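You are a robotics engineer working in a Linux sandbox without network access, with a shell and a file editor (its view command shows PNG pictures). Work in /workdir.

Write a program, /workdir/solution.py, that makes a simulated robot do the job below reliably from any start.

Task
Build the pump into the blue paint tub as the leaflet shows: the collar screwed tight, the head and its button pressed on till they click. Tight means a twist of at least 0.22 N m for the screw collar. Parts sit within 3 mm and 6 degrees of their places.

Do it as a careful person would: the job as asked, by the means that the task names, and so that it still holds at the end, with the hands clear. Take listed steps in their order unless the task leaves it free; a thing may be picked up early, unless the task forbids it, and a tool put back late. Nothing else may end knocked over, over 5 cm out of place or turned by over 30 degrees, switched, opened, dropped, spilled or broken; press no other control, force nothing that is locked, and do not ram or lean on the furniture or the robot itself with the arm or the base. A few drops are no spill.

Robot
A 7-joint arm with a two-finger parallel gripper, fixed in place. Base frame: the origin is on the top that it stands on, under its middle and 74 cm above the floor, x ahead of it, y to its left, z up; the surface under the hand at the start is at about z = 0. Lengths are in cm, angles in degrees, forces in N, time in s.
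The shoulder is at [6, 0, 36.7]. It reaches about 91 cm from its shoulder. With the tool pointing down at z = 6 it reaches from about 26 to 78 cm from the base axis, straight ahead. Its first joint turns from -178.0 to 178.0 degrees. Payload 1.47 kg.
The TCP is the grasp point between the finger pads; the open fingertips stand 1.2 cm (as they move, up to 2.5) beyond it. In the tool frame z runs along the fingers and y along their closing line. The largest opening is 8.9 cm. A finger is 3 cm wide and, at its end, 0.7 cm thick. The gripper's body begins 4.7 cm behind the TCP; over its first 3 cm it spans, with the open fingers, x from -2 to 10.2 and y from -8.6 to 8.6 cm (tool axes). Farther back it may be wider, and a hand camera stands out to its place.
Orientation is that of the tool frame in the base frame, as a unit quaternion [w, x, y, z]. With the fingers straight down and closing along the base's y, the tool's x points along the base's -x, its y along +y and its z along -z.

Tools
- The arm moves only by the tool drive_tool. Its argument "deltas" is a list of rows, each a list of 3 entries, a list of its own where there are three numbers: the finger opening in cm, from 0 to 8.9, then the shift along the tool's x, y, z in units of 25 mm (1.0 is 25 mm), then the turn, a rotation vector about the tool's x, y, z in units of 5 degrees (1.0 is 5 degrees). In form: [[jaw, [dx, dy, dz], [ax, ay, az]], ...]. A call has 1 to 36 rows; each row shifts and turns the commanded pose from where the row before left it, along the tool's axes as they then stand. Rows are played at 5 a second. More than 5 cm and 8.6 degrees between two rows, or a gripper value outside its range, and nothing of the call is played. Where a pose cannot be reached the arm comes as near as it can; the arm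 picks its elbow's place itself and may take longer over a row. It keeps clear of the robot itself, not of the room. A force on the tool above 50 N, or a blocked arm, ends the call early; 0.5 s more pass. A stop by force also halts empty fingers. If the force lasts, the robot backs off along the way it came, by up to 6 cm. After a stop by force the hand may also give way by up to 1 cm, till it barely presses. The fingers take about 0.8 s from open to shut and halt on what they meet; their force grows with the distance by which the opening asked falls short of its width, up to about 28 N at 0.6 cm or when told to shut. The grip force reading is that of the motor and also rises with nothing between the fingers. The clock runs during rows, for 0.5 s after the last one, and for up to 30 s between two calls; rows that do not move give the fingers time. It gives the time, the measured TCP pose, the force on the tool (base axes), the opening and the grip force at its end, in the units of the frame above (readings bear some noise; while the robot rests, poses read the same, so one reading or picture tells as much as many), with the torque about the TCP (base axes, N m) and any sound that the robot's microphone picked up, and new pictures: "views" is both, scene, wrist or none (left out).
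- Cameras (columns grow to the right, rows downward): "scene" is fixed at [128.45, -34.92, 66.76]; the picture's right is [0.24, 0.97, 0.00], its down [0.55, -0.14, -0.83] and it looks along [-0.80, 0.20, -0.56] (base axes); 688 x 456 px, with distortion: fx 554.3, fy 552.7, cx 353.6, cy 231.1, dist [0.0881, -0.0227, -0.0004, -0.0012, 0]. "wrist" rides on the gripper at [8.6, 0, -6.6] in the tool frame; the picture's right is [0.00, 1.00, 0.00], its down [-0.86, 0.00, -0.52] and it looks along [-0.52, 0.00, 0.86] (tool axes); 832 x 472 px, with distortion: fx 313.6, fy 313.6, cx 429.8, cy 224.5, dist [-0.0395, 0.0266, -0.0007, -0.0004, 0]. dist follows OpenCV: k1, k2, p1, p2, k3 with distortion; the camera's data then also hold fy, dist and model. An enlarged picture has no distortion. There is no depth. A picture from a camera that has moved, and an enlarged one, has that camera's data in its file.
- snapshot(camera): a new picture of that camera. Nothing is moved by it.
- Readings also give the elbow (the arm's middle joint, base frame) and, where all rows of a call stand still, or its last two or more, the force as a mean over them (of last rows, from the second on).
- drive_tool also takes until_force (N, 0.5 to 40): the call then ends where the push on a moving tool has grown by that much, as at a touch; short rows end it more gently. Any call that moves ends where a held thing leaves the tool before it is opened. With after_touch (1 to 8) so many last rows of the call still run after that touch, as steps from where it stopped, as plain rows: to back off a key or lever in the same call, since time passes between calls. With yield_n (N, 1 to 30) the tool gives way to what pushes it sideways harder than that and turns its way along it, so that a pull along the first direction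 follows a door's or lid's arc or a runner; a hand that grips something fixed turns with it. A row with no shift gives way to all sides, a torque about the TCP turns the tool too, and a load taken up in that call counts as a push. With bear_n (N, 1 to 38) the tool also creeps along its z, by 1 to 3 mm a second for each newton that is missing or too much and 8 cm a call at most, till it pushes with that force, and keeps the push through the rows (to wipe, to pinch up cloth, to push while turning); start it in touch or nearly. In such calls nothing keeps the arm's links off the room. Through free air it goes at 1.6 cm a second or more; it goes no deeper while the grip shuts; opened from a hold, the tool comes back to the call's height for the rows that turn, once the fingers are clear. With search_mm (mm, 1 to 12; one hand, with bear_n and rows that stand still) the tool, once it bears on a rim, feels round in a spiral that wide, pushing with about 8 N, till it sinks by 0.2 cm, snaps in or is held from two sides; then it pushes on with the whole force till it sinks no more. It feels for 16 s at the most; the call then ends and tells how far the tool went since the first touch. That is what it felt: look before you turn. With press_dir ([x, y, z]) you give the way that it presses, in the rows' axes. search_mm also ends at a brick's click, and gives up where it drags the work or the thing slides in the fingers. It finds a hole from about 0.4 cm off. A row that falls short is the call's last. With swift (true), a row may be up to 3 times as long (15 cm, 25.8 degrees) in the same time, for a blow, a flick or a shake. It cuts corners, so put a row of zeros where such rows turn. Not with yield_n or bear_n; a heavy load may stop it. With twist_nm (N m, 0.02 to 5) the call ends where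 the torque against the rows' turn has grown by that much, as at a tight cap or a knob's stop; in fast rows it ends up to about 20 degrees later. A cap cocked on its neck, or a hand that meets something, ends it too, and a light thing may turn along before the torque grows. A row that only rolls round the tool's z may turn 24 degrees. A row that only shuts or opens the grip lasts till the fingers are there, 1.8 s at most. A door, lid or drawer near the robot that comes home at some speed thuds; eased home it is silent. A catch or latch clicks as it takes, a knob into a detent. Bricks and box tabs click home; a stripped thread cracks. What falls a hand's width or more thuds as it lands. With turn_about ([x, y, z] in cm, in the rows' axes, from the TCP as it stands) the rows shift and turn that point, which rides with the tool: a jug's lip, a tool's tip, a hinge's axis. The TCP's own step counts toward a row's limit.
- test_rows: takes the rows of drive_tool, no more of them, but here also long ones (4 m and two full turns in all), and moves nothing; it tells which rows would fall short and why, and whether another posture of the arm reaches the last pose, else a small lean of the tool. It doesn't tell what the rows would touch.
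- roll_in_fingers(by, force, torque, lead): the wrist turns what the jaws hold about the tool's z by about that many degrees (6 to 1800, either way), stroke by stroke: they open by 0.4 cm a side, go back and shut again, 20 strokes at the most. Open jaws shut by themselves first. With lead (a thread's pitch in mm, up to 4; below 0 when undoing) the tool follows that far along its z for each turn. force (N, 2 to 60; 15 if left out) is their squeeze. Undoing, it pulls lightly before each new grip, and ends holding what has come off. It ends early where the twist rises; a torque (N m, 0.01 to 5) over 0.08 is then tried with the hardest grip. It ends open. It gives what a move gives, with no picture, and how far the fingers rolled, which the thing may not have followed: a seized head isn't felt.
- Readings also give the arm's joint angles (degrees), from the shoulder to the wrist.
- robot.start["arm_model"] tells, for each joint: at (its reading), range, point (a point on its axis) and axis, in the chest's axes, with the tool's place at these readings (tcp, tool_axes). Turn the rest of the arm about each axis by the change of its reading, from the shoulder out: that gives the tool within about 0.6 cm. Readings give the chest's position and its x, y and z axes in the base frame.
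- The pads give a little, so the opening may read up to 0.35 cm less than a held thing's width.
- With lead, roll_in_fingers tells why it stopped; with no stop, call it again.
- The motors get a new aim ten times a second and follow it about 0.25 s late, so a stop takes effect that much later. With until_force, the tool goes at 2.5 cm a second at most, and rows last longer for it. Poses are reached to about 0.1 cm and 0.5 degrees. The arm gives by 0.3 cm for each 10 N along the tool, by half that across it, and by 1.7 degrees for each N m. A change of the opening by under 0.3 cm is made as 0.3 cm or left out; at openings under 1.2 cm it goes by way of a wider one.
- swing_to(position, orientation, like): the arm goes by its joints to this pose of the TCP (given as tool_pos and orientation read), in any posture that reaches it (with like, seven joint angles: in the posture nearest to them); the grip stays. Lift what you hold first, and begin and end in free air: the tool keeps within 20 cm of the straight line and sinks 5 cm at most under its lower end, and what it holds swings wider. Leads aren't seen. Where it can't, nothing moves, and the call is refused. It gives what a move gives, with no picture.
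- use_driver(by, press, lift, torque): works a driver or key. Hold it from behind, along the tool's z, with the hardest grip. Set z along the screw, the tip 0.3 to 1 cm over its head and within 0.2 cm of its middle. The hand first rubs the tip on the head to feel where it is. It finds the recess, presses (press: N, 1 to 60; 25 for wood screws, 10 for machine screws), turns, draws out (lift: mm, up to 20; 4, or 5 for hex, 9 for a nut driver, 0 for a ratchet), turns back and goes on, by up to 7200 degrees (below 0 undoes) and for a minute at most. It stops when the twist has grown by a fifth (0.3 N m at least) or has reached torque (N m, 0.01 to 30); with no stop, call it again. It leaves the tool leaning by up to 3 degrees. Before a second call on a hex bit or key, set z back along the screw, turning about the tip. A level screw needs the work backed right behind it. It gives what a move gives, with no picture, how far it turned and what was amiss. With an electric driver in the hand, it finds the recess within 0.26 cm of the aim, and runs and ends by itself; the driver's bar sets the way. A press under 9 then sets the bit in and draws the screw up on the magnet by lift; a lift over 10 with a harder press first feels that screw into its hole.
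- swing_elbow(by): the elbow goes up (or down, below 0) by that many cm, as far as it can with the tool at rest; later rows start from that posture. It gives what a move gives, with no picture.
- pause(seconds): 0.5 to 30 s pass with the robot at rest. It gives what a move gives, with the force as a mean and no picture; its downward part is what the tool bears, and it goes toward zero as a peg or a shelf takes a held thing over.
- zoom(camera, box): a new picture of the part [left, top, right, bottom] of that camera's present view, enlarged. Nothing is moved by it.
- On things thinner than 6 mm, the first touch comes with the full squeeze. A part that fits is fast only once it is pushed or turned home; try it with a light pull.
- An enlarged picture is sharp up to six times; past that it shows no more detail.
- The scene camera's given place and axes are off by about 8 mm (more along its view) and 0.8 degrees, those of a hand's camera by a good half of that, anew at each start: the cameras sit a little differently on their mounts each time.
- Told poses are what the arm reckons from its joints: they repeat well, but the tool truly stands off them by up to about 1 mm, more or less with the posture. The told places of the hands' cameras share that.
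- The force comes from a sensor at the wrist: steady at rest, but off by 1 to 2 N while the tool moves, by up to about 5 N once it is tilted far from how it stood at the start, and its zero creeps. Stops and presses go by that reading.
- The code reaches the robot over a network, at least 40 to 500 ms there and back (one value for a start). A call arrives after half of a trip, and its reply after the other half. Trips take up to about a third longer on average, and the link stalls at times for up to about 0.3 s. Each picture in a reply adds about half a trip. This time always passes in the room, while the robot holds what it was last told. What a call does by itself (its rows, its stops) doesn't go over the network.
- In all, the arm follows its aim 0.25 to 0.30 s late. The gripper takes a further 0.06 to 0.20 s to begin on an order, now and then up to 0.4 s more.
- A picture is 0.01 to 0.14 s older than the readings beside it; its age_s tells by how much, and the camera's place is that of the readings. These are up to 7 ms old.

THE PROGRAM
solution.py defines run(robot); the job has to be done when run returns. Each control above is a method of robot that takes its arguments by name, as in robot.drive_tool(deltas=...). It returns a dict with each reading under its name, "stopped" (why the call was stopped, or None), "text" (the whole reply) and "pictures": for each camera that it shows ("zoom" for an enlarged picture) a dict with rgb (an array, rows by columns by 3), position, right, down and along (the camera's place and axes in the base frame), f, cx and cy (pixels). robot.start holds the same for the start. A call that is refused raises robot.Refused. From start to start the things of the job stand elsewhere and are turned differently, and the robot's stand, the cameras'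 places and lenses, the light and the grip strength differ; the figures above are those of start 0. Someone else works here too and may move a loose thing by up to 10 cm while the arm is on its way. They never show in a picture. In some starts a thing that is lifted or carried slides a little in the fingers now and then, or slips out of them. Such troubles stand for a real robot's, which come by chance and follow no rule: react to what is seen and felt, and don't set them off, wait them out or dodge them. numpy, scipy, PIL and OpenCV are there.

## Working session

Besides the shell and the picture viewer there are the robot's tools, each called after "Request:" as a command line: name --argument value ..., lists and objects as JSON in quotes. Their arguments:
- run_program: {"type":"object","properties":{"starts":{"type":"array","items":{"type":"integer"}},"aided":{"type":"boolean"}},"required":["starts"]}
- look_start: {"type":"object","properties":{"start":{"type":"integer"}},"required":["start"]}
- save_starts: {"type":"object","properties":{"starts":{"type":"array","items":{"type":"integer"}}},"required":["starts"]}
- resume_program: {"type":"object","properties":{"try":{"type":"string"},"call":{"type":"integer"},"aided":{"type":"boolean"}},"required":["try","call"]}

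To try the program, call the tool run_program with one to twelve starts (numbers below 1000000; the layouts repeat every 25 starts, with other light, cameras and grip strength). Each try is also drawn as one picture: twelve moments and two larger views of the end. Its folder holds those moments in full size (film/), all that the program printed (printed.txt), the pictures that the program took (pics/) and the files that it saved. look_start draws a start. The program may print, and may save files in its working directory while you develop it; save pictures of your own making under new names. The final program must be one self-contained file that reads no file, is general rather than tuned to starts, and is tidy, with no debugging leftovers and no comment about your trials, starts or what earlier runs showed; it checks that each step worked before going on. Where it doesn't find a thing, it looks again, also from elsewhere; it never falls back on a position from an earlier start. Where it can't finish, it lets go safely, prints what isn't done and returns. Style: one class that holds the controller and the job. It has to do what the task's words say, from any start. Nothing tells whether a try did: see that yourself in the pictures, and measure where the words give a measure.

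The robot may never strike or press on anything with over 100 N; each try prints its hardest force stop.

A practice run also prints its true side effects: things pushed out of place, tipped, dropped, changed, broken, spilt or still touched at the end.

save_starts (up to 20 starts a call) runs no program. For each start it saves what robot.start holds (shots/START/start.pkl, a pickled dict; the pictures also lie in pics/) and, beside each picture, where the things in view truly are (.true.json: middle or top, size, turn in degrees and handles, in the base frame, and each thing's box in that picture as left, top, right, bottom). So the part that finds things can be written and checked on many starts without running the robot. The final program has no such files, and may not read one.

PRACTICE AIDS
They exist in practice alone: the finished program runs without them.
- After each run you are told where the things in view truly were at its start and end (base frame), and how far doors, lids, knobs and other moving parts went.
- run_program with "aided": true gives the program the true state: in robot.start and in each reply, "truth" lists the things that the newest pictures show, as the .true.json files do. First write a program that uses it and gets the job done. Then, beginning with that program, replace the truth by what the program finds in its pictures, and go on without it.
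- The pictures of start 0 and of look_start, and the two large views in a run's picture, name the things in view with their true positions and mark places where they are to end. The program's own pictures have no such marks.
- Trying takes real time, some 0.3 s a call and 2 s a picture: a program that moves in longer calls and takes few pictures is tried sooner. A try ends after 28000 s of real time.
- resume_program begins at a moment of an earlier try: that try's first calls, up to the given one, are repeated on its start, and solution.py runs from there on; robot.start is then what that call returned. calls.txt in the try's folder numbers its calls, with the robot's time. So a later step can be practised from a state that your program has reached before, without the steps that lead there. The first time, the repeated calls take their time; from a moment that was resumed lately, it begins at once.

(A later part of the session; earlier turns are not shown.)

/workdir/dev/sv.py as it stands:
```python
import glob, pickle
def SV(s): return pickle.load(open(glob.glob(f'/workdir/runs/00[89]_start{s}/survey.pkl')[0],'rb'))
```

```bash
cd /workdir/dev; cat p8_job.py log.py ov.py build.py
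```

```text
    # Handling parts

    def check_hold(self):
        if abs(self.reading["gripper_width"] - GRIPS[self.held][0] + 0.12) > 0.4:
            raise Setback(f"the {self.held} is not between the fingers as it should be")

    def pick(self, name, pick, grip, angles):
        """Goes over a part, makes sure from there that it is still in its place, and lifts it."""
        shape, frame = SHAPES[name], self.things[name]
        self.set_fingers(GRIPS[name][0] + SPREAD)
        self.travel(raised(frame @ pick, RISE), angles)
        view = self.zoom_on("wrist", self.centre_of(name), self.middle(shape)[1] + 1.5)
        play, screens = np.minimum(self.play_of(name, frame), [0.3, 0.3, 1, 9, 9, 9]), self.screens(name)
        frame = self.fit(shape, frame, [view, *self.sights], play, 0, screens)
        self.report("pick", name, frame, view)
        if self.support(shape, frame, [view], screens) < 0.3:
            raise Setback(f"the {name} is no longer where it was")
        self.things[name], target = frame, frame @ pick
        self.tried.append(target)
        self.settle(raised(target, RISE))
        if self.glide(raised(target, 1.5), until_force=6) or self.settle(raised(target, 1.5)):
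            raise Setback(f"the fingers met something over the {name}")
        if self.glide(target, until_force=5) and self.tool[2, 3] > target[2, 3] + 0.3:
            raise Setback(f"the fingers met something beside the {name}")
        self.set_fingers(0)
        self.held, self.hold = name, np.linalg.inv(self.tool) @ target @ np.linalg.inv(grip)
        self.check_hold()
        self.glide(raised(self.tool, RISE), 6)
        self.check_hold()

    def let_go(self, rise):
        self.set_fingers(GRIPS[self.held][0] + SPREAD)
        self.held = None
        self.glide(raised(self.tool, rise), 6)

    def set_down(self):
        """Puts the held part on a free spot of the table."""
        self.travel_to_best(*self.ways_down(self.held, np.linalg.inv(self.hold), self.free_spots()))
        self.check_hold()
        self.glide(raised(self.tool, -RISE - 0.3), until_force=3)
        self.check_hold()
        self.let_go(RISE)

    def seat_under(self, name):
        """The built part that takes this one, and the point of it to aim at."""
        under = {"barrel": "tub", "button": "head"}.get(name, "piston" if "piston" in self.built else "barrel")
        return under, moved(self.things[under], self.skin(SHAPES[under][0])[..., 2].max() * UP * [0, 0, 1])[0]

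    def aim(self, name):
        """Measures the held part and what takes it in the same pictures; gives the point to aim at."""
        under, point = self.seat_under(name)
        between = (point + self.centre_of(name)) / 2
        views = [self.zoom_on("wrist", between, 8 if name in ("barrel", "piston") else 4.5),
                 self.zoom_on("scene", between, 11 if name == "barrel" else 7)]
        frame, shown = self.measure(self.stack_shape(), pose(), views, [0.4, 0.4, 0, 0, 0, 0], 0.7, self.shape_of(name))
        self.report("stack", frame, shown, views)
        if shown < 0.3:
            return None
        self.shift_stack(frame[:3, 3])
        if under != "tub":
            play = [0.1, 0.1, 0.05, 3, 3, 0] if under == "piston" else [0.1, 0.1, 0.05, 1, 1, 0]
            frame, shown = self.measure(SHAPES[under], self.things[under], views, play, 0.3, self.screens(under))
            self.things[under] = frame if shown > 0.3 else self.things[under]
        frame, shown = self.see_held(views)
        self.report("held", name, frame, shown, views)
        if shown < 0.3:
            raise Setback(f"the {name} was not seen in the fingers")
        self.hold, self.things[name] = np.linalg.inv(self.tool) @ frame, frame
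        return self.seat_under(name)[1]

    def see_held(self, views):
        """The held part's pose and its support; it may have slid or swung in the plane of the pads."""
        name, axes = self.held, self.tool[:3, :3]
        play = np.array([0.5, 0.05, 0.5, 1, 6, 1]) * (1 if name != "ball" else [1, 1, 1, 0, 0, 0])
        pad = (fingertip(GRIPS[name][0]) - 1) * UP
        best = None, 0.0
        for swing in (0, 10, -10, 22, -22):
            guess = self.tool @ pose(pad, (0, swing, 0)) @ pose(-pad) @ self.hold
            option = self.measure(SHAPES[name], guess, views, play, 1.0, self.screens(name), axes)
            best = max(option, best, key=lambda each: each[1])
            if best[1] > 0.55:
                break
        return best

    def upright(self, name, place):
        """The tool pose that holds the part upright with its origin at a place."""
        part = self.tool @ self.hold
        across = np.cross(part[:3, 2], UP)
        part = pose(turn=unit(across) * lean_of(part)) @ part
        if name == "head":
            part = spin(wrapped(self.label - heading(part[:3, 0]))) @ part
        part[:3, 3] = place
        return part @ np.linalg.inv(self.hold)

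    def put_in(self, name):
        """Takes the held part over the tub, lines it up by sight, lowers it by feel and lets it go."""
        seat, _, top = LEVELS[name]
        point = None
        for _ in range(4):
            if point is None:
                self.travel_to_best(*self.ways_in(name, np.linalg.inv(self.hold)))
                point = self.seat_under(name)[1]
            aside = np.cross(self.tool[:3, 1], UP) * 2.0 * (name != "barrel")
            self.settle(self.upright(name, point * [1, 1, 0] + aside + (top + HOVER) * UP))
            self.check_hold()
            point = self.aim(name)
            if point is None:
                self.follow_tub()
            elif lean_of(self.things[name]) < 3:
                break
        else:
            raise Setback(f"the {name} could not be lined up with the tub")
        place, self.near_seat = point * [1, 1, 0], True
        self.settle(self.upright(name, place + (top + HOVER) * UP))
        height = self.release_height(name, np.linalg.inv(self.hold))
        entry = max(height, top - 0.8)
        for offset in [0 * UP, *(0.15 * level(np.arange(0, 360, 90.0))), *(0.3 * level(np.arange(30, 360, 60.0)))]:
            self.settle(self.upright(name, place + offset + (top + 0.4) * UP))
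            self.check_hold()
            self.tare()
            entered = self.lower(self.upright(name, place + offset + entry * UP), 14)
            self.report("entry", name, offset)
            if entered:
                break
            self.ease_off()
        else:
            raise Setback(f"the {name} did not go in")
        if name in ("barrel", "piston", "bush", "collar"):
            place = self.things["tub" if name == "barrel" else "barrel"][:3, 3] * [1, 1, 0]
        else:
            place = self.things[name][:3, 3] * [1, 1, 0]
        if name == "head":
            self.lower(self.upright(name, place + (FASTENED[name] - 0.6) * UP), HARDEST)
        elif height < entry:
            self.lower(self.upright(name, place + height * UP), 12)
        self.report("lowered", name, height)
        self.ease_off()
        self.check_hold()
        if self.things[name][2, 3] > height + 0.5:
            raise Setback(f"the {name} stuck on its way down")
        self.let_go(max(5.0, top + 3 - height) if name != "barrel" else RISE)

    def tare(self):
        self.zero = np.array(self.note(self.robot.pause(seconds=0.5))["force"])

    def felt(self):
        return np.array(self.reading["force"]) - self.zero

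    def nudge(self, shift, turn=0):
        """A small shift (base axes) and roll of the tool, and a rest for steady readings."""
        rows = [[self.opening, (shift @ self.tool[:3, :3] / 2.5).tolist(), [0, 0, turn / 5]]]
        self.note(self.robot.drive_tool(deltas=rows + [[self.opening, [0, 0, 0], [0, 0, 0]]] * 2))

    def lower(self, target, most):
        """Lowers the tool to a pose and tells whether it got there or something clicked.

        Where it meets something, it presses on in small steps up to the force most, and gives way sideways.
        """
        free = self.felt()[2] < 2
        for _ in range(60):
            before = self.tool[2, 3]
            if free:
                self.glide(target, until_force=4)
            else:
                self.nudge(self.felt() * [0.012, 0.012, 0] - 0.12 * UP)
                target = pose((self.tool[:3, 3] - target[:3, 3]) * [1, 1, 0]) @ target
                self.report("press")
            if self.clicked or self.tool[2, 3] < target[2, 3] + 0.15:
                return True
            if self.felt()[2] > most or not free and self.reading["stopped"]:
                break
            free = not free and self.felt()[2] < 1 and before - self.tool[2, 3] > 0.08
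        return False

    def ease_off(self):
        for _ in range(5):
            if self.felt()[2] < 2:
                break
            self.nudge(self.felt() * [0.012, 0.012, 0.04])

    def seated(self, name, height):
        """Looks whether a part sits on the tub's axis, upright and at a height; if so, notes its pose."""
        axis = self.things["barrel" if "barrel" in self.built else "tub"][:3, 3] * [1, 1, 0]
        guess = pose(axis + height * UP) @ spin(self.label)
        if name in ("ball", "spring"):
            views, screens = [self.look_at(axis + LEVELS[name][2] * UP, 2.5, 18, skip=[*self.built, name])], []
        else:
            point = axis + (height + self.skin(SHAPES[name][0])[..., 2].max() - 1) * UP
            views, screens = [self.zoom_on("wrist", point, 5), self.zoom_on("scene", point, 7)], self.screens(name)
        play = [0.2, 0.2, 0.3, 3, 3, 5 * (name == "head")]
        frame, shown = self.measure(SHAPES[name], guess, views, play, 0.4, screens)
        self.report("seated", name, frame, shown, views)
        if name in ("ball", "spring"):
            frame = guess
        off = frame[:3, 3] - guess[:3, 3]
        if shown < 0.45 or np.hypot(*off[:2]) > 0.45 or abs(off[2]) > 0.4 or lean_of(frame) > 7:
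            return False
        self.things[name] = frame
        return True

    def over_stack(self, name, height, opening, sweep=0):
        """Takes the hand over a built part, turned so that it has room to roll by a sweep; gives its pose at height."""
        place = self.things[name][:3, 3] * [1, 1, 0] + height * UP
        frames = hand_frame(np.arange(0, 360, 15.0), 0, place)
        angles, cost = self.rate(frames, opening, RISE, STEPS)
        room = np.min([self.hand_room(frames @ spin(turn), opening, STEPS) for turn in np.linspace(-sweep, sweep, 9)], 0)
        cost += 1 / room.clip(0.05, 3) + abs(angles - self.angles).max(1) / 200
        self.set_fingers(opening)
        self.travel_to_best(raised(frames, RISE), angles, cost)
        target = hand_frame(heading(self.tool[:3, 0]), 0, place)
        self.settle(raised(target, RISE))
        return target

    def screw_collar(self):
        """Rolls the collar down its thread, then twists it tight while bearing on it so that the tub stays put."""
        opening = GRIPS["collar"][0] + 1.4
        target = self.over_stack("collar", self.things["collar"][2, 3] + 3.3, opening, 70)
        if self.glide(target, until_force=6):
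            raise Setback("the fingers met something beside the collar")
        for _ in range(9):
            self.settle(target)
            reply = self.note(self.robot.roll_in_fingers(by=180, force=15, torque=0.12, lead=4))
            self.report("rolled", reply)
            target = raised(target, -0.4 * reply["fingers rolled"] / 360)
            if reply["stopped"]:
                break
        self.settle(target)
        self.tare()
        slack, twist = self.reading["torque"][2], 0.0
        self.set_fingers(0)
        for _ in range(45):
            push = self.felt()[2]
            turn = 0 if push < 7 else 1 if twist > 0.1 else 3
            self.nudge(self.felt() * [0.008, 0.008, 0] - np.clip((12 - push) / 30, -0.1, 0.2) * UP, turn)
            twist = min(self.reading["torque"][2], self.note(self.robot.pause(seconds=0.5))["torque"][2]) - slack
            self.report("twist", twist, push)
            if twist > TIGHT:
                break
        self.ease_off()
        self.set_fingers(opening)
        self.glide(raised(target, RISE), 6)
        if twist <= TIGHT:
            raise Setback("the collar did not come tight")

    def press_home(self, name):
        """Presses on the head or the button with the fingertips, ever harder, till it clicks."""
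        opening = 1.2 if name == "head" else 0.0
        above = self.skin(SHAPES[name][0])[..., 2].max() + fingertip(opening)
        target = self.over_stack(name, FASTENED[name] + above, opening)
        self.settle(raised(target, 1.8))
        self.tare()
        self.lower(raised(target, -0.8), HARDEST)
        self.ease_off()
        self.glide(raised(target, RISE))

    # The job

    def back_off(self):
        """After a setback: up from whatever is near, and no part left in the fingers."""
        if self.held:
            try:
                self.check_hold()
            except Setback:
                self.things.pop(self.held)
                self.lost[self.held], self.held = self.tool[:3, 3], None
        if not self.held and self.opening == 0:
            self.set_fingers(self.reading["gripper_width"] + SPREAD)
        if self.hand_room(self.tool[None], self.opening)[0] < 4 or self.held:
            self.glide(raised(self.tool, RISE + 2), 6, until_force=15)
        if self.held:
            self.set_down()

    def fetch(self, name):
        """Picks a part up in a grip in which it can go in; if it lies badly for that, sets it down elsewhere first."""
        for _ in range(5):
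            self.locate(name)
            *grip, direct = self.plan(name)
            self.pick(name, *grip)
            if direct:
                return
            self.set_down()
        raise Setback(f"no grip on the {name} lets it go in")

    def in_place(self, name):
        return any(self.seated(name, height) for height in self.heights(name))

    def heights(self, name):
        loose, fast = LEVELS[name][0], FASTENED.get(name, LEVELS[name][0])
        return np.arange(fast, loose + 0.1, 0.5)[::1 if self.clicked else -1]

    def build_in(self, name):
        """One attempt at a step of the leaflet."""
        self.follow_tub()
        if name == "head" and not self.near_seat:
            self.label = self.label_heading()
        if self.near_seat:
            self.look_at(self.things["tub"][:3, 3] + (LEVELS[name][2] + 1) * UP, 5, 22, 35, skip=STEPS)
        if not (self.near_seat and self.in_place(name)):
            self.near_seat = self.clicked = False
            self.fetch(name)
            self.put_in(name)
            if not self.in_place(name):
                raise Setback(f"the {name} is not seen in its place")
        if name == "collar":
            self.screw_collar()
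        elif name in FASTENED and not self.clicked:
            self.press_home(name)
            if not self.clicked:
                raise Setback(f"the {name} did not click")
        else:
            return
        if not self.seated(name, FASTENED[name]):
            raise Setback(f"the {name} is not seen all the way down")

    def build(self):
        self.survey()
        for name in STEPS:
            self.tried, self.near_seat, self.clicked = [], False, False
            for _ in range(5):
                try:
                    self.build_in(name)
                    break
                except Setback as setback:
                    print(f"{name}: {setback}")
                    self.back_off()
            else:
                raise Setback(f"the {name} is not built in")
            self.built.append(name)
        self.glide(raised(self.tool, 10))
import sys; sys.path.insert(0,'/workdir/dev')
from ov import *
import traceback
class Tap:
    def __init__(s,r,b): s.r=r; s.b=b; s.start=r.start; s.Refused=r.Refused
    def __getattr__(s,k):
        f=getattr(s.r,k)
        def g(**kw):
            try: out=f(**kw)
            except s.r.Refused as e: print('   REFUSED',k,str(e)[:30],s.b.angles.round(),np.round(kw.get('like',0)),np.round(kw.get('position',0))); raise
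            s.b.calls+=1; s.b.tr(out)
            if out.get('stopped') and 'until_force' not in kw: print('   STOPPED',k,out['stopped'])
            if out.get('heard'): print('   heard',out['heard'],k)
            return out
        return g
class Log(PumpBuilder):
    def __init__(s,robot):
        s.truth={}; s.calls=0; s.n=0; s.t0=time.time(); s.tr(robot.start); super().__init__(Tap(robot,s))
    def tr(s,r):
        for t in r.get('truth',[]) or []:
            if t['name'] in NAMES: s.truth[NAMES[t['name']]]=t
    def err(s,n,F):
        if n not in s.truth: return ''
        T=tpose(s.truth[n])
        if n=='head': T=pose(s.truth[n]['centre'],(0,0,s.truth[n]['yaw']-90))@pose(turn=(0,s.truth[n]['tilt'],0))@pose((-3.15,0,-1.8))
        d=s.centre_of(n,F)-s.centre_of(n,T)
        return 'err %s lean %.0f/%.0f'%(d,lean_of(F),s.truth[n]['tilt'])+(' yaw %.1f'%wrapped(heading(F[:3,0])-heading(T[:3,0])) if n not in STEPS and n!='tub' or n=='head' else '')
    def keep(s,tag,views,shapes):
        s.n+=1
        ims=[draw(s,v,shapes) for v in views] if tag!='survey' else []
        for k,im in enumerate(ims): cv2.imwrite('v%03d_%s_%d.jpg'%(s.n,tag,k),im)
        slim=[{k:(v[k] if k!='rgb' else None) for k in('camera','told','f','centre','hand','rgb')}|{'raw':v['raw']} for v in views]
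        pickle.dump(dict(views=slim,things=dict(s.things),mounts=dict(s.mounts),truth=dict(s.truth),tool=s.tool,hold=s.hold,held=s.held,built=list(s.built)),open('v%03d_%s.pkl'%(s.n,tag),'wb'))
    def view_of(s,c,p): return dict(super().view_of(c,p),raw=p['rgb'])
    def stamp(s): return '[%d|%.0f|%.0f]'%(s.calls,s.reading['time_s'],time.time()-s.t0)
    def report(s,k,*a):
        r=s.reading
        if k in STEPS:
            score,found,close=a
            print(s.stamp(),'locate',k,'%.2f'%score,['%.2f@%.0f'%(x[0],lean_of(x[1])) for x in found[:4]],*(['sup %.2f'%s.support(SHAPES[k],found[0][1],[close],s.screens(k)),s.err(k,found[0][1])] if found else []))
            s.keep('loc_'+k,[close],[s.placed(SHAPES[k],found[0][1])] if found else [])
        elif k=='pick':
            n,F,v=a; print(s.stamp(),'pick',n,'sup %.2f'%s.support(SHAPES[n],F,[v],s.screens(n)),s.err(n,F),'tool lean %.0f'%(180-lean_of(s.tool))); s.keep('pick_'+n,[v],[s.placed(SHAPES[n],F)])
        elif k=='stack': print(s.stamp(),'stack',a[0][:2,3],'%.2f'%a[1],s.err('tub',a[0]@s.things['tub']))
        elif k=='held':
            n,F,sh,V=a; u=s.seat_under(n)[0]; d=np.linalg.inv(s.tool)@F
            print('   held',n,'sup',['%.2f'%s.support(SHAPES[n],F,[v],s.screens(n)) for v in V],s.err(n,F),'slid',s.centre_of(n,d)-s.centre_of(n,s.hold),turn_between(s.hold,d).round(1),'|',u,s.err(u,s.things[u]))
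            s.keep('held_'+n,V,[s.placed(SHAPES[n],F),s.stack_shape()])
        elif k=='entry': print('   entry',a[1][:2],'z %.2f'%s.things[a[0]][2,3],r['force'],r['stopped'] and 'stop')
        elif k=='lowered': print('   lowered z %.2f want %.2f'%(s.things[a[0]][2,3],a[1]),r['force'],r['stopped'] and 'stop')
        elif k=='seated':
            n,F,sh,V=a; print(s.stamp(),'seated',n,'%.2f'%sh,F[:3,3]-s.things['tub'][:3,3]*[1,1,0],s.err(n,F)); s.keep('seat_'+n,V,[s.placed(SHAPES[n],F)] if n not in('ball','spring') else [])
        elif k=='rolled': print('   rolled',r.get('fingers rolled'),r['stopped'],r['tool_pos'],[x for x in r['text'].split('\n') if 'twist' in x or 'stop' in x])
        elif k=='twist': print('   tw %.2f/%.0f'%a,end='')
        elif k=='press': print(' %.2f/%.0f'%(s.tool[2,3],s.felt()[2]),end='')
        else: print('   ',k,*a)
    def survey(s):
        super().survey(); print(s.stamp(),'survey',len(s.overviews),'views; mounts',*[np.r_[m[:3,3],turn_between(pose(),m)] for m in s.mounts.values()])
        for n in ('tub','leaflet',*RACKS,*STEPS):
            if n not in s.things: print('   ',n,'MISSING')
            elif n in s.truth and (np.linalg.norm(s.centre_of(n)-s.centre_of(n,tpose(s.truth[n])))>.6 or n=='tub'): print('   ',n,s.err(n,s.things[n]))
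        s.keep('survey',s.overviews,[])
    def label_heading(s):
        h=super().label_heading(); print(s.stamp(),'label %.1f'%h,'err %.1f'%wrapped(h-s.truth['tub']['yaw']+90) if s.truth else ''); return h
    def follow_tub(s):
        m=super().follow_tub()
        if m: print(s.stamp(),'tub refound',s.err('tub',s.things['tub']))
        return m
    def seated(s,n,h):
        ok=super().seated(n,h)
        if not ok: print('   NOT SEATED')
        if n=='barrel' and ok and s.truth: s.keep('bore',[s.look_at(s.things[n][:3,3]*[1,1,0]+15.45*UP,2.5,18,skip=['tub',n])],[])
        return ok
    def plan(s,n):
        t=time.time(); p=super().plan(n); print('   plan',n,'direct' if p[3] else 'REGRASP','lean %.0f'%(180-lean_of(p[1])),p[1][:3,3],'%.1fs'%(time.time()-t)); return p
def run(robot):
    b=Log(robot)
    try: b.build(); print(b.stamp(),'DONE')
    except Exception: traceback.print_exc(file=sys.stdout)
def resumed(robot,start,path):
    st=pickle.load(open(f'/workdir/shots/{start}/start.pkl','rb')); now=robot.start
    class R:
        start=st; Refused=robot.Refused
        def __getattr__(s,k): return getattr(robot,k)
    b=Log(R()); d=pickle.load(open(path,'rb'))
    for k in('things','mounts','hold','held','built','truth','label','overviews'):
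        if k in d: setattr(b,k,d[k])
    b.overviews=[b.revive(v) for v in b.overviews]
    b.note(b.robot.pause(seconds=.5)); b.opening=0.0 if b.held else min(8.9,b.reading['gripper_width']); return b
def revive(s,v):
    sm=cv2.GaussianBlur(np.asarray(v['raw'],np.float32),(0,0),.9); return dict(v,rgb=sm,tone=np.sqrt(sm+8)*24)
Log.revive=revive
exec(open('/workdir/dev/build.py').read())
from pump import *
from sv import SV
from mont import mont
import time,pickle
np.set_printoptions(precision=2,suppress=True,linewidth=160)
NAMES={'blue paint tub':'tub','pump barrel':'barrel','valve ball':'ball','pump spring':'spring','pump piston':'piston','guide bush':'bush','lock sleeve':'sleeve','screw collar':'collar','pump head':'head','blue button':'button','leaflet':'leaflet','well rack':'well rack','peg rack':'peg rack'}
def tpose(t):
    n=NAMES[t['name']]; c=np.array(t['centre']); h=t['size'][2]
    if n=='head': return pose(c,(0,0,t['yaw']-90))@pose((-3.15,0,-1.6))
    if n=='ball': return pose(c-[0,0,.65])
    return pose(c,(0,0,t['yaw']))@pose(turn=(t['tilt'],0,0))@pose((0,0,-h/2))
def draw(b,v,shapes,k=1,col=(0,255,255)):
    im=np.ascontiguousarray(v['rgb'][:,:,::-1].clip(0,255).astype(np.uint8))
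    if k!=1: im=cv2.resize(im,None,fx=k,fy=k,interpolation=cv2.INTER_CUBIC)
    for sh in shapes:
        _,px,_=b.edge_points(v,sh,[])
        for p in px: cv2.circle(im,tuple(np.round(((p+.5)*k-.5)*8).astype(int)),8,col,-1,cv2.LINE_AA,3)
    return im
class Fake:
    def __init__(s,k): s.start=pickle.load(open(f'/workdir/shots/{k}/start.pkl','rb'))
def offline(k):
    b=PumpBuilder(Fake(k)); b.mounts['wrist']=pickle.load(open('/workdir/dev/mounts.pkl','rb'))[k][0]; return b
import glob, os
src=''.join(open(f).read() for f in sorted(glob.glob('/workdir/dev/p[0-9]*_*.py')))
if not os.path.exists('/workdir/dev/pump.py') or open('/workdir/dev/pump.py').read()!=src: open('/workdir/dev/pump.py','w').write(src)
```

```bash
cd /workdir/runs; cat 016_start1/printed.txt | cut -c1-260
```

```text
[31|41|79] survey 4 views; mounts [ 0.84 -0.07  0.11 -0.03  0.49  0.67] [-0.5   0.92 -1.31 -0.29 -0.38 -0.01]
    tub err [0.2  0.02 0.02] lean 0/0
[38|70|105] locate barrel 1.26 ['1.23@85', '0.53@86'] sup 0.79 err [ 0.14  0.04 -0.03] lean 85/85
   plan barrel direct lean 80 [ 0.    0.86 11.61] 0.4s
[42|76|112] pick barrel sup 0.81 err [ 0.14  0.04 -0.04] lean 85/85 tool lean 5
[62|103|147] stack [-0.08 -0.  ] 0.77 err [0.12 0.01 0.02] lean 0/0
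   held barrel sup ['0.73', '0.37'] err [ 0.12 -0.05 -0.03] lean 0/0 slid [ 0.07  0.   -0.06] [0.  0.1 0. ] | tub err [0.12 0.01 0.02] lean 0/0
   entry [0. 0.] z 14.28 [-0.4, 2.1, 2.7] None
   lowered z 5.61 want 5.63 [-0.8, 1.9, 2.6] None
[73|119|168] seated barrel 0.53 [0.01 0.02 1.56] err [ 0.03 -0.05  0.01] lean 0/0
[83|133|184] locate ball 0.85 ['1.01@0'] sup 0.81 err [ 0.18  0.03 -0.04] lean 0/0
   plan ball direct lean 10 [-0.37 -0.64  2.88] 0.3s
[87|138|190] pick ball sup 0.76 err [ 0.18  0.04 -0.02] lean 0/0 tool lean 10
[105|161|218] stack [0.05 0.03] 0.69 err [0.18 0.04 0.02] lean 0/0
   held ball sup ['0.71', '0.19'] err [ 0.09 -0.02  0.04] lean 0/7 slid [ 0.05 -0.02 -0.01] [0. 0. 0.] | barrel err [ 0.09 -0.   -0.  ] lean 0/0
   entry [0. 0.] z 15.59 [-0.2, -0.2, 0.4] None
   lowered z 15.59 want 15.56 [-0.2, -0.2, 0.4] None
[118|178|238] seated ball 0.86 [0.   0.05 6.73] err [ 0.18 -0.01  0.08] lean 0/13
[125|186|247] locate spring 1.13 ['1.16@0', '0.76@92', '0.66@89'] sup 0.74 err [ 0.2   0.08 -0.06] lean 0/0
   plan spring direct lean 40 [-0.26 -0.26  4.51] 0.5s
[129|193|253] pick spring sup 0.72 err [ 0.19  0.09 -0.06] lean 0/0 tool lean 40
[145|214|284] stack [-0.01  0.01] 0.69 err [0.17 0.05 0.02] lean 0/0
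   held spring sup ['0.62', '0.00'] err [ 0.08 -0.05  0.03] lean 1/0 slid [ 0.07 -0.06 -0.2 ] [ 0.6 -0.1 -0.5] | barrel err [ 0.22 -0.   -0.  ] lean 0/0
   entry [0. 0.] z 14.59 [-0.8, 0.7, 1.5] None
   lowered z 14.26 want 14.17 [-0.5, 0.6, 1.7] None
[160|233|310] seated spring 0.94 [-0.06  0.13  8.64] err [0.16 0.03 0.14] lean 2/0
[167|242|320] locate piston 0.71 ['1.39@0', '0.83@90', '0.66@95'] sup 0.91 err [ 0.12 -0.07 -0.05] lean 0/0
   plan piston direct lean 10 [0.03 0.05 6.73] 0.4s
[171|248|327] pick piston sup 0.93 err [ 0.12 -0.07 -0.06] lean 0/0 tool lean 10
[183|265|352] stack [-0.02 -0.03] 0.60 err [0.15 0.02 0.02] lean 0/0
   held piston sup ['0.66', '0.26'] err [ 0.05 -0.01 -0.11] lean 2/1 slid [ 0.07 -0.06  0.06] [ 0.4 -1.7 -0.1] | barrel err [ 0.21 -0.03 -0.03] lean 1/0
   entry [0. 0.] z 14.67 [-0.1, -0.3, 0.1] None
   lowered z 12.50 want 12.50 [-0.6, 0.2, -0.2] None
[196|280|381] seated piston 0.93 [ 0.21  0.01 12.44] err [ 0.11  0.05 -0.11] lean 1/0
[204|291|393] locate bush 1.39 ['1.26@0', '0.65@52', '0.62@52', '0.52@180'] sup 0.95 err [ 0.11 -0.03  0.11] lean 0/0
   plan bush direct lean 0 [-0.35 -0.35  3.28] 0.4s
[208|298|400] pick bush sup 0.92 err [0.08 0.   0.06] lean 0/0 tool lean 0
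[225|319|430] stack [ 0.08 -0.05] 0.60 err [ 0.23 -0.03  0.02] lean 0/0
   held bush sup ['0.83', '0.14'] err [ 0.12 -0.06  0.04] lean 1/1 slid [ 0.03 -0.02 -0.02] [ 0.   0.5 -0. ] | piston err [ 0.12  0.03 -0.13] lean 1/0
   entry [0. 0.] z 20.31 [0.2, -0.3, -0.2] None
   lowered z 14.82 want 14.87 [0.2, -0.3, -0.2] None
[236|335|458] seated bush 0.94 [ 0.07  0.09 14.18] err [ 0.12 -0.04 -0.02] lean 1/0
[243|345|469] locate collar 1.43 ['1.13@0', '0.80@180', '0.53@88', '0.53@92'] sup 0.89 err [ 0.17 -0.02  0.03] lean 0/0
   plan collar direct lean 0 [0.   0.   3.01] 0.4s
[247|352|476] pick collar sup 0.89 err [ 0.15 -0.02  0.06] lean 0/0 tool lean 0
[262|373|508] stack [-0.02  0.05] 0.81 err [0.21 0.01 0.02] lean 0/0
   held collar sup ['0.78', '0.20'] err [ 0.09 -0.    0.07] lean 0/0 slid [ 0.01 -0.07  0.01] [-0.3  0.  -0. ] | piston err [ 0.1   0.08 -0.14] lean 1/0
   entry [0. 0.] z 20.22 [0.5, -0.4, -0.1] None
 18.01/3 17.99/5 17.95/7 17.94/8 17.92/10 17.64/7   lowered z 14.60 want 14.60 [-1.5, -0.1, 6.7] None
[281|400|583] seated collar 0.96 [-0.05  0.11 14.48] err [ 0.06  0.02 -0.12] lean 0/0
   rolled 180.0 None [52.04, 22.85, 17.65] []
   rolled 180.0 None [52.04, 22.87, 17.45] []
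   rolled 180.0 None [52.1, 22.81, 17.16] []
   rolled 180.0 None [51.99, 22.87, 17.05] []
   rolled 180.0 None [51.98, 22.87, 16.82] []
   STOPPED roll_in_fingers the twist at the wrist rose to the torque asked for
   rolled 1.0 the twist at the wrist rose to the torque asked for [51.97, 22.84, 16.85] ['stopped: the twist at the wrist rose to the torque asked for']
   tw -0.03/1   tw -0.05/5   tw 0.26/8   tw 0.11/10   tw 0.20/12   tw 0.33/10[333|560|993] seated collar 0.91 [-0.03  0.09 13.52] err [ 0.08  0.1  -0.08] lean 0/0
[340|570|1003] locate sleeve 1.21 ['1.24@0', '0.77@90', '0.77@90'] sup 0.96 err [0.11 0.01 0.05] lean 0/0
   plan sleeve direct lean 0 [0. 0. 3.] 0.5s
[344|577|1010] pick sleeve sup 0.95 err [0.12 0.01 0.03] lean 0/0 tool lean 0
[357|595|1029] stack [0.03 0.01] 0.91 err [0.14 0.02 0.02] lean 0/0
   held sleeve sup ['0.88', '0.15'] err [0.13 0.06 0.04] lean 0/0 slid [-0.02 -0.04  0.03] [-0.1 -0.1 -0. ] | piston err [ 0.13  0.   -0.05] lean 1/0
   entry [0. 0.] z 20.22 [0.6, -0.5, -0.1] None
   lowered z 16.61 want 16.60 [0.5, -0.3, 0.0] None
[370|612|1046] seated sleeve 0.94 [ 0.01  0.17 16.5 ] err [ 0.05 -0.01 -0.1 ] lean 0/0
[379|624|1055] label -35.2 err -0.2
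[385|635|1064] locate head 1.33 ['1.33@3', '0.58@88', '0.56@2', '0.53@179'] sup 0.88 err [ 0.16 -0.06  0.02] lean 3/3 yaw 0.2
   plan head direct lean 10 [0.05 0.01 3.65] 0.4s
[389|643|1069] pick head sup 0.89 err [ 0.16 -0.06  0.03] lean 3/3 yaw 0.2 tool lean 7
[407|666|1098] stack [-0.    0.01] 0.91 err [0.14 0.03 0.02] lean 0/0
   held head sup ['0.81', '0.67'] err [ 0.1   0.08 -0.06] lean 2/0 yaw 0.0 slid [-0.07 -0.07  0.08] [-0.3  1.3 -0.2] | piston err [ 0.12  0.01 -0.16] lean 1/0
 24.52/3 24.49/4 24.46/5 24.40/7 24.37/8 24.31/9   entry [0. 0.] z 20.39 [-0.3, -1.6, 8.4] None
 23.99/6 23.99/8 23.98/9 23.97/11 23.96/12 23.94/14 23.90/15 23.88/16 23.86/18 23.85/19 23.83/20 23.81/22 23.78/23 23.77/25 23.75/26   heard snap drive_tool
 23.31/21   lowered z 19.39 want 20.10 [0.5, -1.1, 20.6] None
[445|718|1263] seated head 0.66 [ 0.05  0.1  19.52] err [-0.05 -0.15 -0.07] lean 3/3 yaw -3.0
[452|727|1273] locate button 1.41 ['1.41@0', '0.92@180'] sup 0.90 err [ 0.16 -0.05  0.  ] lean 0/0
   plan button direct lean 0 [ 0.71 -0.71  3.28] 0.1s
[456|734|1278] pick button sup 0.87 err [ 0.17 -0.04 -0.02] lean 0/0 tool lean 0
[471|755|1301] stack [ 0.01 -0.01] 0.78 err [0.14 0.02 0.02] lean 0/0
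   held button sup ['0.73', '0.41'] err [ 0.05 -0.03 -0.02] lean 2/0 slid [ 0.17 -0.02  0.05] [ 0.  -1.7 -0. ] | head err [-0.04 -0.15 -0.07] lean 3/3 yaw -3.0
   entry [0. 0.] z 22.79 [0.5, -0.3, 1.4] None
   lowered z 22.79 want 22.71 [0.5, -0.3, 1.4] None
[483|769|1319] seated button 0.95 [ 0.15  0.2  22.62] err [ 0.13  0.03 -0.13] lean 2/2
 26.87/2 26.86/4 26.85/6 26.84/8 26.84/9 26.82/11 26.81/12 26.78/13 26.75/14   heard snap drive_tool
 26.69/15[511|806|1421] seated button 0.84 [ 0.    0.21 22.38] err [-0.03  0.05 -0.17] lean 2/2
[512|809|1422] DONE
```

```bash
cd /workdir/runs; grep -v REFUSED 016_start0/printed.txt | cut -c1-200 | head -120; grep -c REFUSED 016_start*/printed.txt; grep REFUSED 016_start0/printed.txt | head -20
```

```text
[30|35|72] survey 4 views; mounts [-0.43  0.38  0.25  0.09  0.3  -0.26] [ 0.29  0.53 -0.72  0.28  0.42 -0.37]
    tub err [0.1  0.03 0.01] lean 0/0
    leaflet err [ 0.44 -0.48 -0.05] lean 0/0 yaw -0.5
[37|60|97] locate barrel 1.25 ['0.78@83', '0.58@84'] sup 0.36 err [-0.   -0.06 -0.64] lean 83/89
[40|63|101] locate barrel 0.68 ['0.72@83', '0.52@86'] sup 0.30 err [-0.01 -0.07 -0.63] lean 83/89
[47|71|113] locate barrel 1.24 ['1.13@89', '0.67@85'] sup 0.70 err [0.08 0.08 0.12] lean 89/89
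   plan barrel direct lean 80 [ 0.    0.76 11.61] 0.5s
[51|76|118] pick barrel sup 0.25 err [0.08 0.08 0.12] lean 89/89 tool lean 9
barrel: the barrel is no longer where it was
[59|87|132] locate barrel 1.22 ['0.77@84', '0.28@85'] sup 0.38 err [-0.11 -0.17 -0.21] lean 84/89
[66|94|142] locate barrel 1.25 ['0.86@87', '0.71@90'] sup 0.51 err [-0.09 -0.1  -0.09] lean 87/89
   plan barrel direct lean 80 [ 0.    0.76 11.61] 0.5s
[70|99|148] pick barrel sup 0.26 err [0.06 0.07 0.1 ] lean 89/89 tool lean 7
barrel: the barrel is no longer where it was
[78|111|162] locate barrel 1.25 ['0.93@86', '0.28@85'] sup 0.56 err [-0.04 -0.06 -0.08] lean 86/89
   plan barrel direct lean 80 [ 0.    0.66 11.61] 0.5s
[82|116|167] pick barrel sup 0.20 err [0.06 0.06 0.05] lean 85/89 tool lean 6
barrel: the barrel is no longer where it was
[90|128|181] locate barrel 1.24 ['0.86@84', '0.28@85'] sup 0.38 err [ 0.03  0.03 -0.21] lean 84/89
[97|136|193] locate barrel 1.24 ['0.86@86', '0.64@86'] sup 0.55 err [-0.09 -0.13 -0.15] lean 86/89
   plan barrel direct lean 80 [ 0.    0.76 11.61] 0.4s
[101|141|198] pick barrel sup 0.13 err [-0.11 -0.16 -0.02] lean 87/89 tool lean 7
barrel: the barrel is no longer where it was
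[109|152|212] locate barrel 1.24 ['0.94@85', '0.27@85'] sup 0.48 err [0.05 0.07 0.02] lean 85/89
   plan barrel direct lean 70 [-0.    0.79 11.36] 0.4s
[113|160|221] pick barrel sup 0.45 err [0.06 0.05 0.04] lean 89/89 tool lean 15
[128|180|250] stack [-0.01 -0.  ] 0.73 err [0.09 0.03 0.01] lean 0/0
   held barrel sup ['0.73', '0.38'] err [-0.   -0.01 -0.02] lean 1/0 slid [-0.04  0.1  -0.01] [ 0.3 -0.2 -0.9] | tub err [0.09 0.03 0.01] lean 0/0
   entry [0. 0.] z 14.22 [1.2, -1.5, 0.7] None
   lowered z 6.17 want 6.13 [1.3, -1.4, 0.8] None
[141|195|271] seated barrel 0.76 [-0.07  0.25  1.46] err [ 0.02  0.19 -0.09] lean 1/0
[153|211|290] locate ball 0.85 ['0.66@0'] sup 0.12 err [ 0.33  0.3  -0.04] lean 0/0
[162|224|304] locate ball 0.90 ['0.70@0'] sup 0.12 err [ 0.45  0.28 -0.06] lean 0/0
[166|229|310] locate ball 0.86 ['0.57@0'] sup 0.05 err [-36.26  59.46  -0.04] lean 0/0
[169|233|315] locate ball 0.52 []
[182|250|333] locate ball 0.77 ['0.71@0'] sup 0.49 err [-0.08  0.17 -0.05] lean 0/0
   plan ball direct lean 20 [ 0.37 -0.1   3.06] 0.3s
[188|258|341] pick ball sup 0.77 err [ 0.02 -0.03 -0.08] lean 0/0 tool lean 20
[201|275|365] stack [-0.   -0.07] 0.57 err [ 0.08 -0.05  0.01] lean 0/0
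   held ball sup ['0.39', '0.75'] err [ 0.   -0.05  0.  ] lean 0/2 slid [0.01 0.03 0.  ] [-0. -0.  0.] | barrel err [ 0.08  0.07 -0.06] lean 0/0
   entry [0. 0.] z 15.52 [0.4, -0.5, 0.2] None
   lowered z 15.52 want 15.52 [0.4, -0.5, 0.2] None
   heard thud drive_tool
[214|289|382] seated ball 0.86 [0.01 0.05 6.74] err [ 0.1  -0.1   0.09] lean 0/77
[221|297|392] locate spring 0.96 ['1.01@88', '0.96@92', '0.68@0'] sup 0.74 err [-0.26 -0.49 -0.58] lean 88/90
spring: the spring can't be gripped where it lies
[228|306|405] locate spring 0.90 ['0.94@90', '0.93@90', '0.74@0'] sup 0.73 err [-0.13 -0.3  -0.32] lean 90/90
   plan spring direct lean 90 [0.   2.01 3.1 ] 0.2s
[232|311|410] pick spring sup 0.52 err [-0.14 -0.3  -0.36] lean 90/90 tool lean 0
[249|334|443] stack [-0.06  0.08] 0.77 err [0.02 0.03 0.01] lean 0/0
   held spring sup ['0.70', '0.60'] err [-0.38 -0.19 -0.47] lean 2/0 slid [-0.11  0.02  0.  ] [ 0.  -2.4 -0.2] | barrel err [ 0.01  0.05 -0.07] lean 0/0
 17.88/0   entry [0. 0.] z 14.81 [0.6, -2.6, 2.7] None
 17.79/2 17.57/-0   lowered z 14.02 want 14.00 [-1.9, -3.3, 3.2] None
[268|356|479] seated spring 0.71 [0.03 0.16 8.47] err [-0.03  0.39 -0.03] lean 0/0
[275|364|489] locate piston 1.37 ['1.33@0', '0.78@93', '0.69@94'] sup 0.81 err [ 0.09 -0.03 -0.07] lean 0/0
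   plan piston direct lean 0 [ 0.  -0.   6.5] 0.3s
[281|374|499] pick piston sup 0.92 err [ 0.07 -0.03 -0.05] lean 0/0 tool lean 0
[299|394|524] stack [ 0.12 -0.02] 0.60 err [0.14 0.01 0.01] lean 0/0
   held piston sup ['0.82', '0.77'] err [ 0.02 -0.04 -0.02] lean 0/0 slid [-0.1   0.07  0.05] [ 0.2  0.5 -0. ] | barrel err [ 0.09  0.02 -0.04] lean 0/0
   entry [0. 0.] z 14.61 [1.0, -0.6, -0.5] None
   lowered z 12.51 want 12.50 [0.8, -0.3, -0.2] None
[311|407|543] seated piston 0.93 [ 0.09  0.04 12.47] err [ 0.11 -0.06 -0.08] lean 0/0
[319|416|556] locate bush 1.30 ['1.17@0', '0.63@52', '0.56@53', '0.48@180'] sup 0.94 err [ 0.   -0.    0.02] lean 0/0
   plan bush direct lean 0 [-0.48  0.13  3.28] 0.4s
[323|421|561] pick bush sup 0.92 err [-0.03 -0.03 -0.03] lean 0/0 tool lean 0
[341|442|587] stack [-0.01  0.05] 0.74 err [0.13 0.06 0.01] lean 0/0
   held bush sup ['0.89', '0.87'] err [ 0.02 -0.09 -0.02] lean 0/0 slid [ 0.02  0.01 -0.05] [ 0.  -0.1  0. ] | piston err [ 0.12 -0.02 -0.08] lean 0/0
   entry [0. 0.] z 20.21 [1.2, -0.6, -0.4] None
   lowered z 14.96 want 14.92 [1.1, -0.7, -0.6] None
[354|458|610] seated bush 0.95 [ 0.04  0.03 14.21] err [ 0.07 -0.01  0.01] lean 0/0
[361|464|618] locate collar 1.44 []
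[368|472|628] locate collar 1.37 []
[371|476|633] locate collar 0.78 []
[387|498|657] locate collar 1.00 ['0.84@0', '0.61@180', '0.40@91', '0.36@90'] sup 0.72 err [ 0.19  0.14 -0.2 ] lean 0/0
   plan collar direct lean 0 [ 0.   -0.    3.01] 0.4s
[391|504|665] pick collar sup 0.23 err [ 0.17  0.12 -0.19] lean 0/0 tool lean 0
collar: the collar is no longer where it was
[398|512|674] locate collar 1.44 []
[405|520|684] locate collar 1.36 ['0.43@89', '0.39@90'] sup 0.25 err [0.65 0.38 0.53] lean 89/0
[408|523|688] locate collar 0.65 []
[423|543|709] locate collar 1.06 ['0.76@0', '0.61@180', '0.47@88', '0.44@90'] sup 0.47 err [ 0.22  0.17 -0.2 ] lean 0/0
   plan collar direct lean 0 [ 0.   -0.    3.01] 0.4s
[427|550|716] pick collar sup 0.19 err [ 0.21  0.15 -0.21] lean 0/0 tool lean 0
collar: the collar is no longer where it was
[434|557|727] locate collar 1.44 ['1.04@0', '0.74@180', '0.46@93', '0.44@87'] sup 0.89 err [0.07 0.02 0.04] lean 0/0
   plan collar direct lean 0 [ 0.   -0.    3.01] 0.4s
[438|562|733] pick collar sup 0.91 err [ 0.03 -0.02 -0.03] lean 0/0 tool lean 0
[453|579|758] stack [0.   0.01] 0.84 err [0.13 0.08 0.01] lean 0/0
   held collar sup ['0.80', '0.95'] err [ 0.04 -0.05  0.04] lean 0/0 slid [0.   0.13 0.  ] [ 0.2 -0.   0. ] | piston err [ 0.14  0.01 -0.07] lean 0/0
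   entry [0. 0.] z 20.23 [1.1, -0.8, -1.0] None
 17.70/0   lowered z 14.70 want 14.60 [0.4, -3.3, -0.6] None
[465|595|786] seated collar 0.94 [-0.02 -0.05 14.59] err [ 0.11 -0.08 -0.01] lean 0/0
   rolled 180.0 None [40.69, -32.69, 17.69] []
   rolled 180.0 None [40.78, -32.64, 17.55] []
   rolled 180.0 None [40.73, -32.67, 17.38] []
   rolled 180.0 None [40.78, -32.64, 17.23] []
   rolled 180.0 None [40.76, -32.72, 16.98] []
   STOPPED roll_in_fingers the twist at the wrist rose to the torque asked for
   rolled 1.0 the twist at the wrist rose to the torque asked for [40.77, -32.64, 16.9] ['stopped: the twist at the wrist rose to the torque asked for']
   tw 0.00/0   tw 0.00/4   tw 0.21/8   tw 0.28/11   tw 0.35/12[517|758|1097] seated collar 0.87 [-0.02 -0.05 13.6 ] err [ 0.11 -0.06 -0.  ] lean 0/0
sleeve: no clear way for the arm
[529|775|1111] locate sleeve 1.17 ['1.28@0', '0.77@90', '0.74@90'] sup 0.95 err [ 0.05 -0.09 -0.03] lean 0/0
   plan sleeve direct lean 0 [0. 0. 3.] 0.5s
[533|781|1115] pick sleeve sup 0.96 err [ 0.05 -0.08 -0.02] lean 0/0 tool lean 0
[551|802|1132] stack [0.   0.05] 0.86 err [0.14 0.02 0.01] lean 0/0
   held sleeve sup ['0.84', '0.89'] err [ 0.04 -0.01 -0.05] lean 0/0 slid [-0.01  0.11 -0.03] [0.2 0.1 0. ] | piston err [ 0.19 -0.03  0.02] lean 1/0
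   entry [0. 0.] z 20.28 [1.5, -0.9, -0.7] None
   lowered z 16.59 want 16.60 [1.3, -0.6, 0.6] None
[562|815|1146] seated sleeve 0.93 [ 0.11  0.07 16.58] err [ 0.04 -0.01 -0.02] lean 0/0
[571|826|1153] label -152.8 err 1.2
[577|834|1160] locate head 1.34 ['1.20@3', '0.65@1', '0.65@179', '0.62@89'] sup 0.75 err [ 0.09 -0.08 -0.1 ] lean 3/3 yaw 1.1
   plan head direct lean 10 [ 0.05 -0.03  3.65] 0.4s
[581|840|1165] pick head sup 0.83 err [ 0.04 -0.08 -0.11] lean 3/3 yaw 0.7 tool lean 7
[599|860|1191] stack [-0.    0.01] 0.93 err [0.14 0.03 0.01] lean 0/0
   held head sup ['0.80', '0.66'] err [ 0.12 -0.06  0.03] lean 0/1 yaw 0.1 slid [-0.04  0.06 -0.12] [ 0.5 -0.4  0.9] | piston err [ 0.21 -0.01 -0.08] lean 1/0
 24.24/4 24.23/4 24.14/5 24.08/7 23.78/4   entry [0. 0.] z 20.23 [1.5, -0.9, 3.3] None
 23.77/6 23.77/8 23.72/9 23.68/11 23.67/12 23.65/14 23.63/16 23.62/16 23.56/18 23.56/19 23.54/21   heard snap drive_tool
 23.13/16   lowered z 19.58 want 20.10 [0.8, -0.6, 14.7] None
[631|898|1310] seated head 0.91 [ 0.1  -0.01 19.61] err [ 0.09 -0.09  0.04] lean 2/2 yaw 0.9
[638|906|1318] locate button 1.42 ['1.35@0', '0.89@180'] sup 0.87 err [ 0.11  0.   -0.03] lean 0/0
016_start0/printed.txt:0
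016_start1/printed.txt:0
016_start10/printed.txt:5
016_start5/printed.txt:49
```

```bash
cd /workdir/runs/016_start0; ls | head -80; cd /workdir; cat dev/mont.py; python3 dev/mont.py 2 832 0 runs/016_start0/v002_loc_barrel_0.jpg runs/016_start0/v004_loc_barrel_0.jpg runs/016_start0/v005_pick_barrel_0.jpg runs/016_start0/v008_pick_barrel_0.jpg
```

```text
calls.txt
film
film.png
pics
printed.txt
solution.py
v001_survey.pkl
v002_loc_barrel.pkl
v002_loc_barrel_0.jpg
v003_loc_barrel.pkl
v003_loc_barrel_0.jpg
v004_loc_barrel.pkl
v004_loc_barrel_0.jpg
v005_pick_barrel.pkl
v005_pick_barrel_0.jpg
v006_loc_barrel.pkl
v006_loc_barrel_0.jpg
v007_loc_barrel.pkl
v007_loc_barrel_0.jpg
v008_pick_barrel.pkl
v008_pick_barrel_0.jpg
v009_loc_barrel.pkl
v009_loc_barrel_0.jpg
v010_pick_barrel.pkl
v010_pick_barrel_0.jpg
v011_loc_barrel.pkl
v011_loc_barrel_0.jpg
v012_loc_barrel.pkl
v012_loc_barrel_0.jpg
v013_pick_barrel.pkl
v013_pick_barrel_0.jpg
v014_loc_barrel.pkl
v014_loc_barrel_0.jpg
v015_pick_barrel.pkl
v015_pick_barrel_0.jpg
v016_held_barrel.pkl
v016_held_barrel_0.jpg
v016_held_barrel_1.jpg
v017_seat_barrel.pkl
v017_seat_barrel_0.jpg
v017_seat_barrel_1.jpg
v018_bore.pkl
v018_bore_0.jpg
v019_loc_ball.pkl
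v019_loc_ball_0.jpg
v020_loc_ball.pkl
v020_loc_ball_0.jpg
v021_loc_ball.pkl
v021_loc_ball_0.jpg
v022_loc_ball.pkl
v022_loc_ball_0.jpg
v023_loc_ball.pkl
v023_loc_ball_0.jpg
v024_pick_ball.pkl
v024_pick_ball_0.jpg
v025_held_ball.pkl
v025_held_ball_0.jpg
v025_held_ball_1.jpg
v026_seat_ball.pkl
v026_seat_ball_0.jpg
v027_loc_spring.pkl
v027_loc_spring_0.jpg
v028_loc_spring.pkl
v028_loc_spring_0.jpg
v029_pick_spring.pkl
v029_pick_spring_0.jpg
v030_held_spring.pkl
v030_held_spring_0.jpg
v030_held_spring_1.jpg
v031_seat_spring.pkl
v031_seat_spring_0.jpg
v032_loc_piston.pkl
v032_loc_piston_0.jpg
v033_pick_piston.pkl
v033_pick_piston_0.jpg
v034_held_piston.pkl
v034_held_piston_0.jpg
v034_held_piston_1.jpg
v035_seat_piston.pkl
v035_seat_piston_0.jpg
import sys, cv2, numpy as np, pickle, os
def load(f):
    if f.endswith('.pkl'): return pickle.load(open(f,'rb'))['pic']['rgb'][:,:,::-1].copy()
    return cv2.imread(f)
def mont(fs,cols=3,w=520,crop=1.0,out='/workdir/viz/a.png',label=True):
    ims=[]
    for f in fs:
        im=load(f) if isinstance(f,str) else f
        H,W=im.shape[:2]; c=int(W*(1-crop)/2); im=im[:,c:W-c]
        im=cv2.resize(im,(w,int(round(im.shape[0]*w/im.shape[1]))),interpolation=cv2.INTER_AREA)
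        if label and isinstance(f,str): cv2.putText(im,os.path.basename(f)[:-4],(4,14),0,.5,(0,255,255),1)
        ims.append(im)
    h=max(i.shape[0] for i in ims); ims=[cv2.copyMakeBorder(i,0,h-i.shape[0],0,0,0) for i in ims]
    while len(ims)%cols: ims.append(np.zeros_like(ims[0]))
    cv2.imwrite(out,np.vstack([np.hstack(ims[i:i+cols]) for i in range(0,len(ims),cols)]))
if __name__=='__main__': mont(sys.argv[4:],int(sys.argv[1]),int(sys.argv[2]),float(sys.argv[3]))Traceback (most recent call last):
  File "/workdir/dev/mont.py", line 16, in <module>
    if __name__=='__main__': mont(sys.argv[4:],int(sys.argv[1]),int(sys.argv[2]),float(sys.argv[3]))
                             ~~~~^^^^^^^^^^^^^^^^^^^^^^^^^^^^^^^^^^^^^^^^^^^^^^^^^^^^^^^^^^^^^^^^^^^
  File "/workdir/dev/mont.py", line 10, in mont
    im=cv2.resize(im,(w,int(round(im.shape[0]*w/im.shape[1]))),interpolation=cv2.INTER_AREA)
                                  ~~~~~~~~~~~~~^~~~~~~~~~~~
ZeroDivisionError: division by zero
```

```bash
cd /workdir; python3 dev/mont.py 2 832 1 runs/016_start0/v002_loc_barrel_0.jpg runs/016_start0/v004_loc_barrel_0.jpg runs/016_start0/v005_pick_barrel_0.jpg runs/016_start0/v019_loc_ball_0.jpg
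```

```text
(no output)
```

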